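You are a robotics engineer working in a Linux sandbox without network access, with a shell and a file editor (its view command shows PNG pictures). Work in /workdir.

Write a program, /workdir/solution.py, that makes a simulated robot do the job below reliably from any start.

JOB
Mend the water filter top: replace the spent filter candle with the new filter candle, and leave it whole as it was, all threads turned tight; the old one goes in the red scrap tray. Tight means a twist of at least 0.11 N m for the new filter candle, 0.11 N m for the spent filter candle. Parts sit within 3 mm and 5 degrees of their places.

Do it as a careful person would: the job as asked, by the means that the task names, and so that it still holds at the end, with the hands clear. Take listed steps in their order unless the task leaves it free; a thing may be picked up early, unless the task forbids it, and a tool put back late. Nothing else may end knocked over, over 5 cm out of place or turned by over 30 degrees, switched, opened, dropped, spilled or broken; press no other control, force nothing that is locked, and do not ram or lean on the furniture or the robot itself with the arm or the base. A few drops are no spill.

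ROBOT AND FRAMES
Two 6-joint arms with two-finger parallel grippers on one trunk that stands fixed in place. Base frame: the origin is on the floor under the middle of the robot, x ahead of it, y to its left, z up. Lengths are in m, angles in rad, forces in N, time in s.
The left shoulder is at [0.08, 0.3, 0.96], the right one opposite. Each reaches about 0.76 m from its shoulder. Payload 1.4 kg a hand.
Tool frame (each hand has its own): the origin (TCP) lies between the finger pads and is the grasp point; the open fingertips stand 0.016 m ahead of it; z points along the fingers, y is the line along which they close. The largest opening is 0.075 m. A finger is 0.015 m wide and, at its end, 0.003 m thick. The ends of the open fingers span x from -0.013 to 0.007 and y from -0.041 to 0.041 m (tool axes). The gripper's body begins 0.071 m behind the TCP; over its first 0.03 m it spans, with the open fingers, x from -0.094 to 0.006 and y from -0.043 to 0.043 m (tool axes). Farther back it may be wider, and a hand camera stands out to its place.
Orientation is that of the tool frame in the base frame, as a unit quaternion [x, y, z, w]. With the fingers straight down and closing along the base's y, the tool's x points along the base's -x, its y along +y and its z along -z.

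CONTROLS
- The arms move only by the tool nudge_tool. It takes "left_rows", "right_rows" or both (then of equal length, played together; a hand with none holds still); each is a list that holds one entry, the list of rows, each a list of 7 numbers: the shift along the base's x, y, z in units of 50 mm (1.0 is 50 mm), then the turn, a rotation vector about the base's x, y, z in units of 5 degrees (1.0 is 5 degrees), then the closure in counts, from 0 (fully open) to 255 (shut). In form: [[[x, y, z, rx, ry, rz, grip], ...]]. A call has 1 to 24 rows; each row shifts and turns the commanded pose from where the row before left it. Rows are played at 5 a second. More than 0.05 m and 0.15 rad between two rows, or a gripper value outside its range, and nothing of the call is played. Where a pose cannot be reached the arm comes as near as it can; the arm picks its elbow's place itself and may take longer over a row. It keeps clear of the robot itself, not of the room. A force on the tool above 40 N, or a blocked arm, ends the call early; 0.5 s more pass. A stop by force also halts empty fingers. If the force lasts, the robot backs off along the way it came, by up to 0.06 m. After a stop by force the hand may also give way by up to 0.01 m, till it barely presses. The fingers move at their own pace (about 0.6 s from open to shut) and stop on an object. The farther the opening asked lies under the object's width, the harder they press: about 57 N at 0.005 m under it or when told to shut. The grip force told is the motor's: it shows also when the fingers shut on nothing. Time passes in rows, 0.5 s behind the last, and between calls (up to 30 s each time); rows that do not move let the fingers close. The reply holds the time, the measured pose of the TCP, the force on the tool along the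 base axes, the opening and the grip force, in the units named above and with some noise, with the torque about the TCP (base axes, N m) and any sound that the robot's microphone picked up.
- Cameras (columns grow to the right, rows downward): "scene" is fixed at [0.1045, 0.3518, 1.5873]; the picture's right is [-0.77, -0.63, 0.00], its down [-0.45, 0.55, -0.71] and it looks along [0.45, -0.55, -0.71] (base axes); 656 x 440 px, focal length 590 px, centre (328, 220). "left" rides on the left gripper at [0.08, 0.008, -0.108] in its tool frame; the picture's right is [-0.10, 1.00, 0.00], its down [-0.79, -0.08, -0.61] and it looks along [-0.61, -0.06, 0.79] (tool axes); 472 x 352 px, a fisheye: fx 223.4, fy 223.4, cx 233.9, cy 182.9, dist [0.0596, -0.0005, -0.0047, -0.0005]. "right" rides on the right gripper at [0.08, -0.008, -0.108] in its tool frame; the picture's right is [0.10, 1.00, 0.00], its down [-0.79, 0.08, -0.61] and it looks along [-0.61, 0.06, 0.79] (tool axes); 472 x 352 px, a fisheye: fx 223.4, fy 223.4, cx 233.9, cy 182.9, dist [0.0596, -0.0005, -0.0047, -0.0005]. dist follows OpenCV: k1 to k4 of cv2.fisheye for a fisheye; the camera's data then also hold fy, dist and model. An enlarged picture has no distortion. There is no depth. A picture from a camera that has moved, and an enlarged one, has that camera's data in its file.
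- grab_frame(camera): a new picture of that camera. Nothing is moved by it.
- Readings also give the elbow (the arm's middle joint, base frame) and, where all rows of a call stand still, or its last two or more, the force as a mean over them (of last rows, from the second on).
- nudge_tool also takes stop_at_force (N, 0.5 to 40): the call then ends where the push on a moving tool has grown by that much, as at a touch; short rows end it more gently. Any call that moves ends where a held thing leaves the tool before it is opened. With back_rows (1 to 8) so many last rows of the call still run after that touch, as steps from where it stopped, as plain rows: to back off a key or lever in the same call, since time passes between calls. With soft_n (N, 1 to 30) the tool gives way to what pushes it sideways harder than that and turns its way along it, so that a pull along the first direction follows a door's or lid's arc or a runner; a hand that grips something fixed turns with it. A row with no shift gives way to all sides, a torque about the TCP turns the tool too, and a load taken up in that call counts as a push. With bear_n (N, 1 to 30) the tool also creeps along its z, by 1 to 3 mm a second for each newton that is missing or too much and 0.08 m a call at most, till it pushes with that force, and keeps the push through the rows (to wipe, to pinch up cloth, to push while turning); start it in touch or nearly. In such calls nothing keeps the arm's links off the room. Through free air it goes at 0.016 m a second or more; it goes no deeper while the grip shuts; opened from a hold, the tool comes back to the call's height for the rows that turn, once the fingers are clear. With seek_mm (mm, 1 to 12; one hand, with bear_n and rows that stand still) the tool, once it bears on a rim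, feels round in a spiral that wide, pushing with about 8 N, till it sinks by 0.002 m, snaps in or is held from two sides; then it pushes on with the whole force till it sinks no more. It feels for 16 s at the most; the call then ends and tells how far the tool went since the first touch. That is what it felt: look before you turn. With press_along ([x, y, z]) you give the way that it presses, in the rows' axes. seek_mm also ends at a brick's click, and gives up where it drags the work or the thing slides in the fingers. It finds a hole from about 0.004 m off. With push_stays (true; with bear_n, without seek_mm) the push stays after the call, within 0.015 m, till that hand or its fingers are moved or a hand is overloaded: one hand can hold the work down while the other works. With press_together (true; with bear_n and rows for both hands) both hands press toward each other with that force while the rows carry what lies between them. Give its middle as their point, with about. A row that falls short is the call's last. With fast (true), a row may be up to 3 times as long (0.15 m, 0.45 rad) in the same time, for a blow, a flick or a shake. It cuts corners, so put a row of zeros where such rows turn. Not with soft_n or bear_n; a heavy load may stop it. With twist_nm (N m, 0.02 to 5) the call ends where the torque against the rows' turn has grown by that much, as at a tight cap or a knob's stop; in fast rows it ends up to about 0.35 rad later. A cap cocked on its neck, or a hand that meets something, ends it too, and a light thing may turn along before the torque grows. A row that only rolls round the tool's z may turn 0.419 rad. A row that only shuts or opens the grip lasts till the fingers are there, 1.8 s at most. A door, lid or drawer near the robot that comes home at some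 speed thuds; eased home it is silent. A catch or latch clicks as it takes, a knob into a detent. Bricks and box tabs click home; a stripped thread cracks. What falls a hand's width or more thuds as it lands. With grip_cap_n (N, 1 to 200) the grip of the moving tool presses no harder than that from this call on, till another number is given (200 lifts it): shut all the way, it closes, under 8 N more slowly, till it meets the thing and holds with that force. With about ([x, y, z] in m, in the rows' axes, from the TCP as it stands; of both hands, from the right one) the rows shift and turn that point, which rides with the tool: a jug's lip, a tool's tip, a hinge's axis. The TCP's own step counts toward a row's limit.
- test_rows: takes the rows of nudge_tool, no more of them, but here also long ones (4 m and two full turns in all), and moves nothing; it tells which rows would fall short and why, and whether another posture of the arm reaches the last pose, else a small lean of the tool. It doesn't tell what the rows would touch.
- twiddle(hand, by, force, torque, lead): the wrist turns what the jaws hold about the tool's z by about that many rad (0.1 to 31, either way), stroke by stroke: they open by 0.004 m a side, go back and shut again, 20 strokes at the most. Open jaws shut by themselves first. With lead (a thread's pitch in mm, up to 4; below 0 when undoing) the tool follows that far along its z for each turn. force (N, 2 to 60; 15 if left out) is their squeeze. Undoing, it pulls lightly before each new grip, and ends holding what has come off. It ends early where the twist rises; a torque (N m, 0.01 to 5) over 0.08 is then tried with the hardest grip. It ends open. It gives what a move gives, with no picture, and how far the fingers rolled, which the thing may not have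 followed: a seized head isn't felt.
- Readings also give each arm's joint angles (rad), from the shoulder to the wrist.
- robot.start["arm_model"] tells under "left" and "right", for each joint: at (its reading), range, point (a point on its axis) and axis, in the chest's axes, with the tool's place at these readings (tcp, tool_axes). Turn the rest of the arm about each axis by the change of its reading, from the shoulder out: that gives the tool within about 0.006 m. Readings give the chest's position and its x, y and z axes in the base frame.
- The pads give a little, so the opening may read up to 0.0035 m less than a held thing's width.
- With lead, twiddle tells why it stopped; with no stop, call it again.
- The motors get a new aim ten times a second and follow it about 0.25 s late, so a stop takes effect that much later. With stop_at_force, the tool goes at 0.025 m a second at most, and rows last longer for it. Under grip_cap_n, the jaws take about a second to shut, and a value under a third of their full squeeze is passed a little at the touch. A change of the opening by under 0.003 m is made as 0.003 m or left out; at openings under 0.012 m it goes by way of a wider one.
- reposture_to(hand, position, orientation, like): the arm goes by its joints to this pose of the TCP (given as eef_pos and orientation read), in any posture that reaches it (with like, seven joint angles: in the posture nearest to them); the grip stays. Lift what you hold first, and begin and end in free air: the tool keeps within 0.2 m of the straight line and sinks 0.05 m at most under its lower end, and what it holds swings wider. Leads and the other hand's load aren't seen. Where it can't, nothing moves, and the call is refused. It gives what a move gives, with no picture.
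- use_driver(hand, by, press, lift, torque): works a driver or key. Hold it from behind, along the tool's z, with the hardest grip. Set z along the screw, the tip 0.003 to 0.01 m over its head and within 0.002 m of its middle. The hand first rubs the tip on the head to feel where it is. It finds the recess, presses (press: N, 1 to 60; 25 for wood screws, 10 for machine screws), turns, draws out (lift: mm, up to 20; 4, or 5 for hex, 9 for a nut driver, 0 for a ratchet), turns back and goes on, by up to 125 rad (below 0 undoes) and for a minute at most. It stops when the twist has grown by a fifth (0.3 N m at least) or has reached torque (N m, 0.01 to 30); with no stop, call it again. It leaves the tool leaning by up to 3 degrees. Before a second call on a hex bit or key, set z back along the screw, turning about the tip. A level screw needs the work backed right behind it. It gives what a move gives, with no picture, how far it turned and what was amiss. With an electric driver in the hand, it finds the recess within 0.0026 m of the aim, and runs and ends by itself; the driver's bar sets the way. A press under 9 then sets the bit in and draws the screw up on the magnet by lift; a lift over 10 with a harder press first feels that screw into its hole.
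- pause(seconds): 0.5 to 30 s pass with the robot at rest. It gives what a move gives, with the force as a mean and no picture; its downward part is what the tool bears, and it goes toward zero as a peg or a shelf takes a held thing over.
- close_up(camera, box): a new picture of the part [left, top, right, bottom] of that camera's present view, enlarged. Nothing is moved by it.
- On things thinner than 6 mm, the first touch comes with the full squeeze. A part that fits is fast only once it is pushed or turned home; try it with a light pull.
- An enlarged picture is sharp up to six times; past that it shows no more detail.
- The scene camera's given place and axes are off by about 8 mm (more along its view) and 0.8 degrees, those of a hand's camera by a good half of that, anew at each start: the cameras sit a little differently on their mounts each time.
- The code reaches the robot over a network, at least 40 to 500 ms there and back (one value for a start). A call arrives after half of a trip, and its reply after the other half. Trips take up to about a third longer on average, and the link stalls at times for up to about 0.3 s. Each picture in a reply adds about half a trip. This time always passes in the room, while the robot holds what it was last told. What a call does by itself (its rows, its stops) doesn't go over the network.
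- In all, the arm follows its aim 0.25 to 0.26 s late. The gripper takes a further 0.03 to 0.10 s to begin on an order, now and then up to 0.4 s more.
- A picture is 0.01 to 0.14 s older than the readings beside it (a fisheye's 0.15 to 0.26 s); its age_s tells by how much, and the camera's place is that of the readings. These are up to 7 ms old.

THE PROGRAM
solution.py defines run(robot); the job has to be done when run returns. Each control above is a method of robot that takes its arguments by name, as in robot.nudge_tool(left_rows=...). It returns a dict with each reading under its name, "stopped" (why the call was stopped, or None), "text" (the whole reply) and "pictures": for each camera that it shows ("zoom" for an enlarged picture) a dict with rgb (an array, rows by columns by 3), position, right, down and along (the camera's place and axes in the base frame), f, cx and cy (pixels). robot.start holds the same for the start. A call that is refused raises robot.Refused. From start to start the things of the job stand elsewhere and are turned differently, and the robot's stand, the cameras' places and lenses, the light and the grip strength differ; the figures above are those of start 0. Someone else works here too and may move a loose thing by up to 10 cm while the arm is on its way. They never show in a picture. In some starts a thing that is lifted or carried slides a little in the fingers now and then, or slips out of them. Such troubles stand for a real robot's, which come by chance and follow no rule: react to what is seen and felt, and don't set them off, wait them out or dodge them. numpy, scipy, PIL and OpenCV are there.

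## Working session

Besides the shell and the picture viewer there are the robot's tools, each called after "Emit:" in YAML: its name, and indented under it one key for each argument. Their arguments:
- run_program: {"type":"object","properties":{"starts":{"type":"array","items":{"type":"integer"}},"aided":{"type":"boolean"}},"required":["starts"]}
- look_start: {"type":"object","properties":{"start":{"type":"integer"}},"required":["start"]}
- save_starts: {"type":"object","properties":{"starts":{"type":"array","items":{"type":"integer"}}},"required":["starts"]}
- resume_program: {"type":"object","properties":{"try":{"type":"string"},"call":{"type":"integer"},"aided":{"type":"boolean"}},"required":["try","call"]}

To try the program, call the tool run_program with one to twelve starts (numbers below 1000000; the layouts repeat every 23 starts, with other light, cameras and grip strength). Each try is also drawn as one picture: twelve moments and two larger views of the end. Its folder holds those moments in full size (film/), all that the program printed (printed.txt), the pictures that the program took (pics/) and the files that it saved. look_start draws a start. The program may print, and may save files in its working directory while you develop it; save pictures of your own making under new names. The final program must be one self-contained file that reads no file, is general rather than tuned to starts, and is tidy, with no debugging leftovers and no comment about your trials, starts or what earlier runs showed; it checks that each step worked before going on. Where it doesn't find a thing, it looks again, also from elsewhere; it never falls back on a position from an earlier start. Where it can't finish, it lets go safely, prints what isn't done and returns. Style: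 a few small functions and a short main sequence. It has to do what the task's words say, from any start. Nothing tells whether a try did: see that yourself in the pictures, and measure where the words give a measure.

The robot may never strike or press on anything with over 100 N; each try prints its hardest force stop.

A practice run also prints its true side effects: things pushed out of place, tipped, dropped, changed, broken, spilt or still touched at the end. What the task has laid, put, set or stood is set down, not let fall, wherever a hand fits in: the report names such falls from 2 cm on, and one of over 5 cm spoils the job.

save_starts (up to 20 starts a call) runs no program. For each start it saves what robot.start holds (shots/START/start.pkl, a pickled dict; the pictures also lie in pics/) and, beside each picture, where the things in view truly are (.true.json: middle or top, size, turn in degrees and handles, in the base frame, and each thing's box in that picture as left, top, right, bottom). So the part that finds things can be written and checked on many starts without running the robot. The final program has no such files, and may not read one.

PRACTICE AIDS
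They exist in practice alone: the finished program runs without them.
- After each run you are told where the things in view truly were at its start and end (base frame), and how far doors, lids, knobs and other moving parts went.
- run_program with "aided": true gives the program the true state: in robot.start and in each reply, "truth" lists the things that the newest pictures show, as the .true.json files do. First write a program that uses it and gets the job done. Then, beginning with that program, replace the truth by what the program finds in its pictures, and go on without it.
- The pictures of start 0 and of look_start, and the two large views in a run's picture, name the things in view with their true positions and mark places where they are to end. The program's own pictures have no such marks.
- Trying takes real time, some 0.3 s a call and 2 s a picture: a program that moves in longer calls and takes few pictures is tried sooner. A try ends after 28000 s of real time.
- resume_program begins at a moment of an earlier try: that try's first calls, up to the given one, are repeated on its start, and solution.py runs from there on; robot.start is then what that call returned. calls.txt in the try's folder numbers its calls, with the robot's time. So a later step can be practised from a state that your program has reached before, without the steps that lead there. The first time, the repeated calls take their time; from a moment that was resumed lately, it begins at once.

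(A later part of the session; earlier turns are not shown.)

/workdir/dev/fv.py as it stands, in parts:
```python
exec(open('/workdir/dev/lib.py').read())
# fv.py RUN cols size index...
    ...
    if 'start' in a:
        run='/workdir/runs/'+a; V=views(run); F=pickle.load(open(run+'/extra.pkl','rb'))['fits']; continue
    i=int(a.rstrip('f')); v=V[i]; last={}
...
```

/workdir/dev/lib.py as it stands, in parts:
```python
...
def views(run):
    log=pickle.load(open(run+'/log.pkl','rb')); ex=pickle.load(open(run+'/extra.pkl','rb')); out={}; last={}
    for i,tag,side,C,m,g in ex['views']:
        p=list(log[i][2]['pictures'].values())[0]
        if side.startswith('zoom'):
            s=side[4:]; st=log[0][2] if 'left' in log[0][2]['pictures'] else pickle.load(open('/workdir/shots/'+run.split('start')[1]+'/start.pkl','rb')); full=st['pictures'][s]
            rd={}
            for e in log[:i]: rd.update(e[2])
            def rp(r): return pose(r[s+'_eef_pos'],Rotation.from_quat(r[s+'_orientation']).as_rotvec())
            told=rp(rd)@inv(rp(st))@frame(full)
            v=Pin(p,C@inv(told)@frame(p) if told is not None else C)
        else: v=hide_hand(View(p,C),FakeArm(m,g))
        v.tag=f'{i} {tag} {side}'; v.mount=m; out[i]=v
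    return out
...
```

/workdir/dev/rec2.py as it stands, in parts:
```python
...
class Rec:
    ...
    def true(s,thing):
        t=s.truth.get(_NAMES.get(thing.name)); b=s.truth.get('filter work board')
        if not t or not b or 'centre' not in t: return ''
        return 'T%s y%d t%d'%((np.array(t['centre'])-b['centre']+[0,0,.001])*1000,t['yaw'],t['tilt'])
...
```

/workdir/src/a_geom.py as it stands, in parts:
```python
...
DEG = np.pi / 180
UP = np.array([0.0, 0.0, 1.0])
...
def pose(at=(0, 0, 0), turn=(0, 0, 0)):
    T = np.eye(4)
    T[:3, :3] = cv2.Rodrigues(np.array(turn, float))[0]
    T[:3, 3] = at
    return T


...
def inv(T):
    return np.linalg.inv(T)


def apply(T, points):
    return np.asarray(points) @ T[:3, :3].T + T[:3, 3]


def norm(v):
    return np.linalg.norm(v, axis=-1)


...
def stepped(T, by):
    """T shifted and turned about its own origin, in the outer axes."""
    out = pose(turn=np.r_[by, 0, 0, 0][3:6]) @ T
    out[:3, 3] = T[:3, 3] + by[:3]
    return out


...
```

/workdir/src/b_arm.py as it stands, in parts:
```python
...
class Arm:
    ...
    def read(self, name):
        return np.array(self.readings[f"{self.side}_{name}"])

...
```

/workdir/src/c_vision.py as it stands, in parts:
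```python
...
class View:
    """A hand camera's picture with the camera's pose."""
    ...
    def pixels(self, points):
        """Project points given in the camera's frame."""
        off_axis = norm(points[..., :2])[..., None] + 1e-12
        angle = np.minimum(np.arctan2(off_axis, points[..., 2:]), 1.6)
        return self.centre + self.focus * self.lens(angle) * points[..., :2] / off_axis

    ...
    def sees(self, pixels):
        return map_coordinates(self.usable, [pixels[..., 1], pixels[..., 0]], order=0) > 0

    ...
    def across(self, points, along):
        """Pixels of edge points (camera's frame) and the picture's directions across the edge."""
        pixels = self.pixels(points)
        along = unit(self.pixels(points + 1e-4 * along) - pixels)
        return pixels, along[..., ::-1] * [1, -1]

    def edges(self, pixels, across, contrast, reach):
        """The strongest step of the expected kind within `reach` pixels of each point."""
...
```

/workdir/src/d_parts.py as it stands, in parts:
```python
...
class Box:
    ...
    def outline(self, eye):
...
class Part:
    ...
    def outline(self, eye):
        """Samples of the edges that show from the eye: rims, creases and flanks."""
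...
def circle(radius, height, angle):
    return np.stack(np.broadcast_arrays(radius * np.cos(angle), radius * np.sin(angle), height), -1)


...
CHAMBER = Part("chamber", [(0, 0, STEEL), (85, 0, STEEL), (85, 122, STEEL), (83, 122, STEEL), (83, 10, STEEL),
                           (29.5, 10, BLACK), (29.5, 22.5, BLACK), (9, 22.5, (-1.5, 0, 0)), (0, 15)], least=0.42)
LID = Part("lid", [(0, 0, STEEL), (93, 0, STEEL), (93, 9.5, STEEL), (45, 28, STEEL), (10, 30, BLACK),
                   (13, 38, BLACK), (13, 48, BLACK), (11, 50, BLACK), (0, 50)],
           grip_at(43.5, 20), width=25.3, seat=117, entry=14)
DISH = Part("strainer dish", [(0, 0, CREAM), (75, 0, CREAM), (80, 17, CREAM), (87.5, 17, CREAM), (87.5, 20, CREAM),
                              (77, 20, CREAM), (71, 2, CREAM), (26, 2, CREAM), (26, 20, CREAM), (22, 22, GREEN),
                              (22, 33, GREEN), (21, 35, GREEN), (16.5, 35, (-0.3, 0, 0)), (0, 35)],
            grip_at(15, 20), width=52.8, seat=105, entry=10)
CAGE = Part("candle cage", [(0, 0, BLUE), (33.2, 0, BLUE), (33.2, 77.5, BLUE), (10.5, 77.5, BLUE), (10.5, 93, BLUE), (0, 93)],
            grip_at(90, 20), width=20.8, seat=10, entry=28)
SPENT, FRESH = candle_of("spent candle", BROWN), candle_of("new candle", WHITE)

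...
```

View /workdir/tmp/a.png

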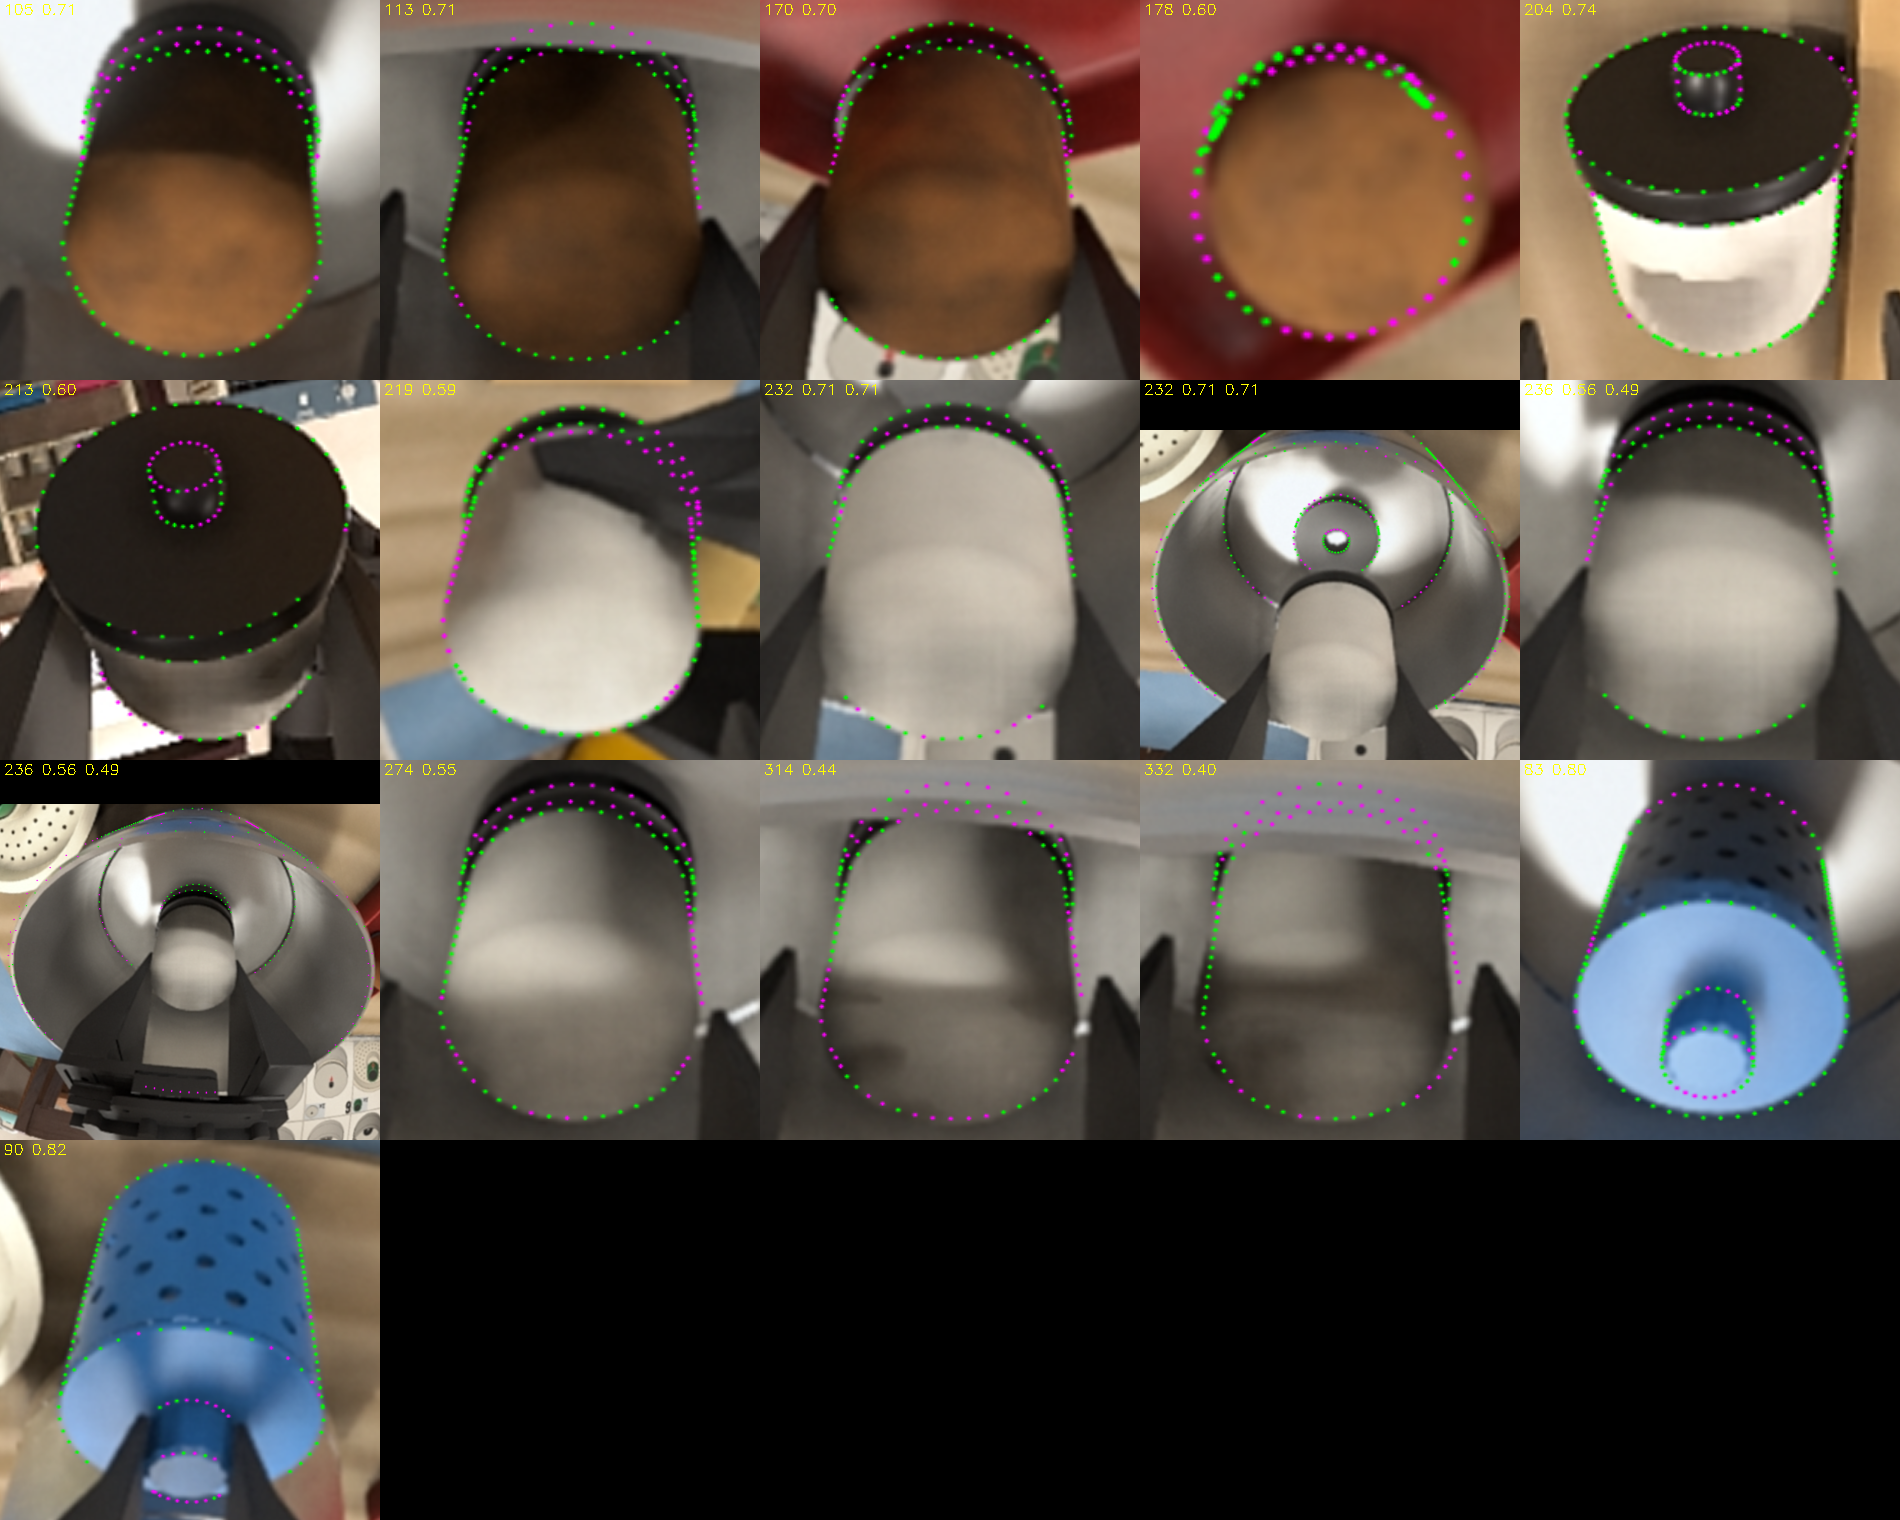

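```bash
cd /workdir && cat > dev/bundle.py <<'E'
exec(open('/workdir/dev/lib.py').read())
from scipy.sparse import lil_matrix
ALL={t.name:t for t in(LID,DISH,CAGE,CHAMBER,SPENT,FRESH)}
TH={'lid':.05,'strainer dish':.02,'candle cage':.094,'chamber':.122,'spent candle':.069,'new candle':.069}
runs=[a for a in sys.argv[1:] if 'start' in a]; obs=[]; groups={}
for r in runs:
    run='/workdir/runs/'+r; V=views(run); F=pickle.load(open(run+'/extra.pkl','rb'))['fits']; log=pickle.load(open(run+'/log.pkl','rb'))
    B=[np.array(t['centre'])-[0,0,.001] for e in log for t in e[2].get('truth') or [] if t['name']=='filter work board'][0]
    last={(f[0],f[1]):f for f in F}; count={}
    for (i,n),f in last.items():
        if n not in ALL or f[3]<.5 or not f[6]: continue
        t=f[6]; v=View.__new__(View); v.__dict__.update(V[i].__dict__); v.usable=np.unpackbits(f[5])[:v.usable.size].reshape(v.usable.shape)
        key=(n,V[i].tag.split()[1]); count[key]=count.get(key,0)+1
        if count[key]>2: continue
        c=np.array(t['centre'])-B; T=f[2].copy()
        if t['tilt']==0: T=pose(c-TH[n]/2*UP); tl=.4
        elif t['tilt']>90: z=T[:3,2]; T=pose(c,np.arctan2(z[1],z[0])*UP)@pose(turn=(0,t['tilt']*DEG,0))@pose(-TH[n]/2*UP); tl=1.5
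        elif t['tilt']<3: T=pose(c-TH[n]/2*UP); tl=1.5
        else: continue
        g=groups.setdefault((r,V[i].tag.split()[2],abs(c[1]+.2)<.03 and abs(c[0])<.05 or n),len(groups))
        obs.append(dict(v=v,p=ALL[n],T=T,g=g,tl=tl,x=np.zeros(5),tag=r[4:]+' '+V[i].tag,T0=f[2]))
print(len(obs),len(groups))
# shared parameters: equal radii / heights move together
par=[]; C0={n:p.corners.copy() for n,p in ALL.items()}; IDX={}
for n,p in ALL.items():
    I=-np.ones(p.corners.shape,int)
    for a in(0,1):
        for val in sorted(set(p.corners[:,a])):
            if val==0: continue
            I[p.corners[:,a]==val,a]=len(par); par.append((n,a,val))
    IDX[n]=I
NP=len(par); NG=len(groups); z=np.zeros(NP+3*NG+5*len(obs))
sig=np.array([.0003 if (val==ALL[n].corners[:,a].max() and n=='chamber') else .0007 if val==ALL[n].corners[:,a].max() else .002 for n,a,val in par])
def corners(n,z): return C0[n]+np.r_[z[:NP],0][IDX[n]]
def place(k,z):
    o=obs[k]; x=z[NP+3*NG+5*k:][:5]; return inv(o['v'].camera)@stepped(o['T'],z[NP+3*o['g']:][:3]+x[:3])@pose(turn=(x[3],x[4],0))
for k,o in enumerate(obs): z[NP+3*NG+5*k:][:3]=apply(o['T0'],.03*UP)-apply(o['T'],.03*UP)
for reach in (5,3,2,2):
    for n,p in ALL.items(): p.corners=corners(n,z)
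    for k,o in enumerate(obs):
        S=place(k,z); p=o['p']; s=p.outline(inv(S)[:3,3]); px,ac=o['v'].across(apply(S,s[:,:3]),s[:,3:6]@S[:3,:3].T); f,g=o['v'].edges(px,ac,s[:,6:],reach)
        s=s[g]; rz=np.c_[norm(s[:,:2]),s[:,2]]; a,b=p.corners[:-1],p.corners[1:]
        t=np.clip(((rz[:,None]-a)*(b-a)).sum(-1)/((b-a)**2).sum(-1),0,1); j=norm(a+t[...,None]*(b-a)-rz[:,None]).argmin(1)
        o.update(j=j,t=t[np.arange(len(j)),j][:,None],ang=np.arctan2(s[:,1],s[:,0]),f=f[g],ac=ac[g],share=(g&(norm(f-px)<1)).sum()/max(1,o['v'].sees(px).sum()))
    def one(k,z):
        o=obs[k]; c=corners(o['p'].name,z); rz=c[o['j']]*(1-o['t'])+c[o['j']+1]*o['t']
        m=((o['v'].pixels(apply(place(k,z),circle(rz[:,0],rz[:,1],o['ang'])))-o['f'])*o['ac']).sum(1)/.5
        return .6*np.sign(m)*np.sqrt(np.log1p(m*m))
    def res(z):
        X=z[NP+3*NG:].reshape(-1,5)
        return np.concatenate([one(k,z) for k in range(len(obs))]+[z[:NP]/sig,z[NP:NP+3*NG]/.003,(X/[[.0015]*3+[o['tl']*DEG]*2 for o in obs]).ravel()])
    m=len(res(z)); Sp=lil_matrix((m,len(z)),dtype=int); r=0
    for k,o in enumerate(obs):
        n=len(o['j']); cols=[i for i in set(IDX[o['p'].name].ravel()) if i>=0]+list(NP+3*o['g']+np.arange(3))+list(NP+3*NG+5*k+np.arange(5))
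        for c in cols: Sp[r:r+n,c]=1
        r+=n
    for i in range(len(z)): Sp[r+i,i]=1
    sc=np.r_[np.full(NP+3*NG,.001),np.tile([.001]*3+[.01]*2,len(obs))]
    f=least_squares(res,z,jac_sparsity=Sp,x_scale=sc,max_nfev=25); z=f.x; print(reach,f.cost)
np.set_printoptions(precision=1)
for n in ALL: print(n,(corners(n,z)*1000).round(1).tolist(),'share %.2f'%np.mean([o['share'] for o in obs if o['p'].name==n]),'mean x',np.mean([z[NP+3*NG+5*k:][:5] for k,o in enumerate(obs) if o['p'].name==n],0)*[1e3,1e3,1e3,57,57])
for g,i in groups.items():
    if g[2] is True or g[2] is np.True_: print(g,z[NP+3*i:][:3]*1000)
E
time python3 dev/bundle.py 011_start0 011_start3 011_start7
```

```text
81 14
5 2351.5397459234837
3 1877.1134193596117
2 1656.9862631284982
2 1593.8576826251078
lid [[0.0, 0.0], [91.9, 0.0], [91.9, 8.6], [45.0, 28.0], [10.8, 31.0], [12.6, 36.6], [12.6, 47.2], [9.9, 49.7], [0.0, 49.7]] share 0.91 mean x [0.5 0.1 0.4 0.1 0.2]
strainer dish [[0.0, 0.0], [75.0, 0.0], [80.0, 19.7], [87.7, 19.7], [87.7, 20.1], [76.5, 20.1], [73.0, -0.1], [24.6, -0.1], [24.6, 20.1], [23.5, 18.2], [23.5, 30.9], [20.8, 35.8], [16.5, 35.8], [0.0, 35.8]] share 0.76 mean x [-0.1  0.2  0.1  0.1 -0.1]
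candle cage [[0.0, 0.0], [33.6, 0.0], [33.6, 78.1], [10.7, 78.1], [10.7, 94.1], [0.0, 94.1]] share 0.84 mean x [0.4 0.3 0.3 0.  0. ]
chamber [[0.0, 0.0], [84.4, 0.0], [84.4, 121.4], [83.8, 121.4], [83.8, 11.4], [28.9, 11.4], [28.9, 22.7], [9.5, 22.7], [0.0, 15.0]] share 0.66 mean x [-0.6  0.1 -1.1  0.   0.4]
spent candle [[0.0, 0.0], [6.0, 0.0], [6.0, 15.2], [28.6, 15.2], [28.6, 16.3], [26.2, 16.3], [26.2, 56.5], [23.6, 63.5], [12.0, 67.3], [0.0, 69.0]] share 0.75 mean x [-0.3 -0.2  0.3  0.  -0.1]
new candle [[0.0, 0.0], [5.7, 0.0], [5.7, 9.4], [28.5, 9.4], [28.5, 16.8], [26.6, 16.8], [26.6, 56.6], [22.9, 64.4], [12.0, 68.3], [0.0, 69.2]] share 0.70 mean x [-0.3 -0.8 -0.   0.1 -0.5]
('011_start0', 'right', np.True_) [0.7 0.9 1.7]
('011_start3', 'right', np.True_) [-1.1  2.1  0.8]
('011_start7', 'right', np.True_) [-1.2  4.7  2.6]
real	0m38.253s
user	0m50.548s
sys	0m0.855s
```

```bash
cd /workdir && ls && wc -l src/* && cat src/a_geom.py src/b_arm.py
```

```text
__pycache__
dev
mont.py
pics
runs
shots
solution.py
src
src_old
start0
tmp
   65 src/a_geom.py
  178 src/b_arm.py
  177 src/c_vision.py
  177 src/d_parts.py
  340 src/e_job.py
  937 total
import cv2
import numpy as np
from scipy.linalg import block_diag
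from scipy.ndimage import map_coordinates
from scipy.optimize import least_squares
from scipy.spatial.transform import Rotation

DEG = np.pi / 180
UP = np.array([0.0, 0.0, 1.0])


class Trouble(Exception):
    """A step did not work."""


# ---------------------------------------------------------------- poses (4 x 4)

def pose(at=(0, 0, 0), turn=(0, 0, 0)):
    T = np.eye(4)
    T[:3, :3] = cv2.Rodrigues(np.array(turn, float))[0]
    T[:3, 3] = at
    return T


def turn_of(T):
    return Rotation.from_matrix(T[:3, :3]).as_rotvec()


def inv(T):
    return np.linalg.inv(T)


def apply(T, points):
    return np.asarray(points) @ T[:3, :3].T + T[:3, 3]


def norm(v):
    return np.linalg.norm(v, axis=-1)


def unit(v):
    return v / (norm(v)[..., None] + 1e-12)


def step(A, B):
    """Shift and turn, in the outer axes, that lead from pose A to pose B."""
    return np.r_[B[:3, 3] - A[:3, 3], turn_of(B @ inv(A))]


def stepped(T, by):
    """T shifted and turned about its own origin, in the outer axes."""
    out = pose(turn=np.r_[by, 0, 0, 0][3:6]) @ T
    out[:3, 3] = T[:3, 3] + by[:3]
    return out


def raised(T, height):
    return stepped(T, height * UP)


def pointing(at, heading, lean=0.0):
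    """Fingers down with the camera behind them, then leant forward along the heading."""
    return pose(at, heading * UP) @ pose(turn=(0, np.pi - lean, 0))


# ---------------------------------------------------------------- arms

JOINTS = [0, 1, 3, 4, 5, 6]
FRICTION = np.array([0.27, 0.85, 0.8, 0.5, 0.55, 0.4]) * DEG  # how far each joint trails its aim
STIFFNESS = np.array([80, 80, 80, 10, 10, 10])  # N m a radian
OPEN = 0.075
IN_FRONT = np.array([0.5, 0, 0.747])  # where the search for the work board begins


def parts_of(way, pace):
    """Fractions that cut a way into rows of at most `pace` times the longest row."""
    count = int(max(norm(way[:3]) / 0.05, norm(way[3:]) / 0.15) / pace) + 1
    return np.arange(1, count + 1) / count


class Arm:
    """One arm, moved in the frame of the work board (origin in the middle of its top)."""

    def __init__(self, robot, side, readings):
        self.robot, self.side, self.readings = robot, side, readings
        model = robot.start["arm_model"][side]
        chest = np.array(robot.start["chest position"])
        self.rest = np.array(model["at"])[JOINTS]
        self.range = np.array(model["range"])[JOINTS]
        self.pivots = np.array(model["point"])[JOINTS] + chest
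        self.axes = unit(np.array(model["axis"])[JOINTS])
        tool = Rotation.from_matrix(np.transpose(model["tool_axes"])).as_rotvec()
        self.tool = pose(model["tcp"] + chest, tool)
        self.errors = np.r_[np.zeros(6), -IN_FRONT]  # six joint offsets, then the shift from base to board
        self.doubt = np.diag(np.r_[np.array([4, 0.7, 0.7, 4, 3, 4]) * DEG, 0.2, 0.2, 0.02] ** 2)
        self.mount = self.told_mount(robot.start["pictures"][side])
        self.mount[:3, 3] = 0.08, 0.008 if side == "left" else -0.008, -0.108
        self.command = self.read_pose()
        self.target, self.way = self.joints(), np.zeros(6)  # where each joint should be, and which way it last ran
        self.sag, self.friction = np.zeros(6), FRICTION
        self.grip = 0.0
        self.load, self.hold = None, None  # the part in the hand, and the tool's pose in that part's frame

    def read(self, name):
        return np.array(self.readings[f"{self.side}_{name}"])

    def read_pose(self):
        return pose(self.read("eef_pos"), Rotation.from_quat(self.read("orientation")).as_rotvec())

    def told_mount(self, picture):
        axes = np.transpose([picture["right"], picture["down"], picture["along"]])
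        return inv(self.read_pose()) @ pose(picture["position"], Rotation.from_matrix(axes).as_rotvec())

    def joints(self):
        return self.read("joint angles")[JOINTS]

    def gap(self):
        return float(self.read("finger_gap"))

    def chain(self, q):
        """Tool pose and Jacobian at the joint angles q."""
        T, axes, pivots = np.eye(4), [], []
        for axis, pivot, angle in zip(self.axes, self.pivots, q - self.rest):
            axes.append(T[:3, :3] @ axis)
            pivots.append(apply(T, pivot))
            joint = pose(turn=axis * angle)
            joint[:3, 3] = pivot - apply(joint, pivot)
            T = T @ joint
        T = T @ self.tool
        return T, np.c_[np.cross(axes, T[:3, 3] - pivots), axes].T

    def placed(self, q, errors=None):
        """Where the tool truly is at the joint readings q."""
        errors = self.errors if errors is None else errors
        return pose(errors[6:]) @ self.chain(q + errors[:6])[0]

    def where(self, errors=None):
        q = self.joints()
        return self.placed(q, errors) @ inv(self.chain(q)[0]) @ self.read_pose()

    def solve(self, goal, q):
        """Joint readings that bring the tool nearest to the goal, and the room left to their limits."""
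        goal = pose(-self.errors[6:]) @ goal
        weights = np.repeat([10.0, 1.0], 3)
        low, high = self.range.T.copy()
        low[2] = 0.3  # the elbow is straight a little below this
        for _ in range(30):
            T, jacobian = self.chain(q + self.errors[:6])
            miss, jacobian = weights * step(T, goal), weights[:, None] * jacobian
            if norm(miss) < 2e-4:
                return q, min((q - low).min(), (high - q).min())
            for _ in range(2):
                change = np.linalg.solve(jacobian.T @ jacobian + 1e-3 * np.eye(6), jacobian.T @ miss)
                jacobian = jacobian * ~((q <= low) & (change < 0) | (q >= high) & (change > 0))
            q = np.clip(q + change * min(1, 0.4 / (abs(change).max() + 1e-9)), low, high)
        return q, -norm(miss)

    def room(self, *goals):
        """The least room to the joint limits over these poses; below zero if one is out of reach."""
        return min(self.solve(goal, self.rest)[1] for goal in goals)

    def swing(self, goal):
        """Poses on the way to a goal by the joints, for large turns."""
        return [self.placed(q) for q in np.linspace(self.target, self.solve(goal, self.rest)[0], 6)[1:]]

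    def shoulder(self):
        return self.pivots[0][:2] + self.errors[6:8]

    def heading(self, point):
        """Direction from the shoulder to a point."""
        x, y = point[:2] - self.shoulder()
        return np.arctan2(y, x)

    def aims(self, goals, pace, press):
        """Commanded poses, one a row, along straight lines through the goals, pressing down with that force."""
        here, turned_at, aims = self.placed(self.target), self.joints(), [self.command]
        for goal in goals:
            way = step(here, goal)
            for part in parts_of(way, 0.8 * pace):
                self.target = self.solve(stepped(here, way * part), self.target)[0]
                runs = abs(self.target - turned_at) > 0.0012
                self.way = np.where(runs, np.sign(self.target - turned_at), self.way)
                turned_at = np.where(runs, self.target, turned_at)
                lead = self.sag + self.way * self.friction - press * self.chain(self.target)[1][2] / STIFFNESS
                row = step(aims[-1], self.chain(self.target + lead)[0])
                aims += [stepped(aims[-1], row * share) for share in parts_of(row, 0.98)]
            here = goal
        return aims[1:] + aims[-1:]

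    def rows(self, aims):
        rows = []
        for before, aim in zip([self.command] + aims, aims):
            way = step(before, aim)
            rows.append([*map(float, way / np.repeat([0.05, 5 * DEG], 3)), self.grip])
        return rows

    def call(self, control, **arguments):
        reply = getattr(self.robot, control)(**arguments)
        self.readings.update(reply)
        return reply

    def play(self, aims, **options):
        for first in range(0, len(aims), 24):
            batch = aims[first:first + 24]
            stopped = self.call("nudge_tool", **{f"{self.side}_rows": [self.rows(batch)]}, **options)["stopped"]
            if stopped:
                self.catch_up([self.command] + batch if "row's line" in stopped else None)
                raise Trouble(stopped)
            self.command = batch[-1]

    def catch_up(self, line=None):
        """Take over the commanded pose that the robot has kept after an early end."""
        self.command, self.target = self.read_pose(), self.joints()
        if line:
            line = [stepped(A, step(A, B) * part) for A, B in zip(line, line[1:]) for part in np.linspace(0, 1, 30)]
            self.command = min(line, key=lambda T: norm(step(T, self.command) * [1, 1, 1, 0.1, 0.1, 0.1]))

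    def push(self, *goals, pace=1.2, press=0):
        """Go through the goals; the soft joints give way to whatever the hand meets."""
        self.play(self.aims(goals, pace, press))

    def move(self, *goals, pace=1.2, within=1.0):
        """Go through free air, learn what the joints trail by and correct till the readings are that close."""
        for _ in range(5):
            self.push(*goals, pace=pace)
            short = self.target - self.joints()
            self.sag = np.clip(self.sag + 0.6 * short, -3 * DEG, 3 * DEG)
            self.friction = np.clip(self.friction + 0.25 * short * self.way, FRICTION / 2, FRICTION * 2.5)
            goals = goals[-1:]
            if norm(step(self.where(), goals[0]) * [1, 1, 1, 0.1, 0.1, 0.1]) < within:
                break

    def jaws(self, opening):
        self.grip = float(np.clip(255 * (1 - opening / OPEN), 0, 255))
        self.play([self.command], grip_cap_n=30)

    def look(self, hide=True):
        self.call("pause", seconds=0.5)  # a picture is older than the readings beside it
        picture = self.robot.grab_frame(camera=self.side)["pictures"][self.side]
        view = View(picture, self.where() @ self.mount)
        return hide_hand(view, self) if hide else view
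```

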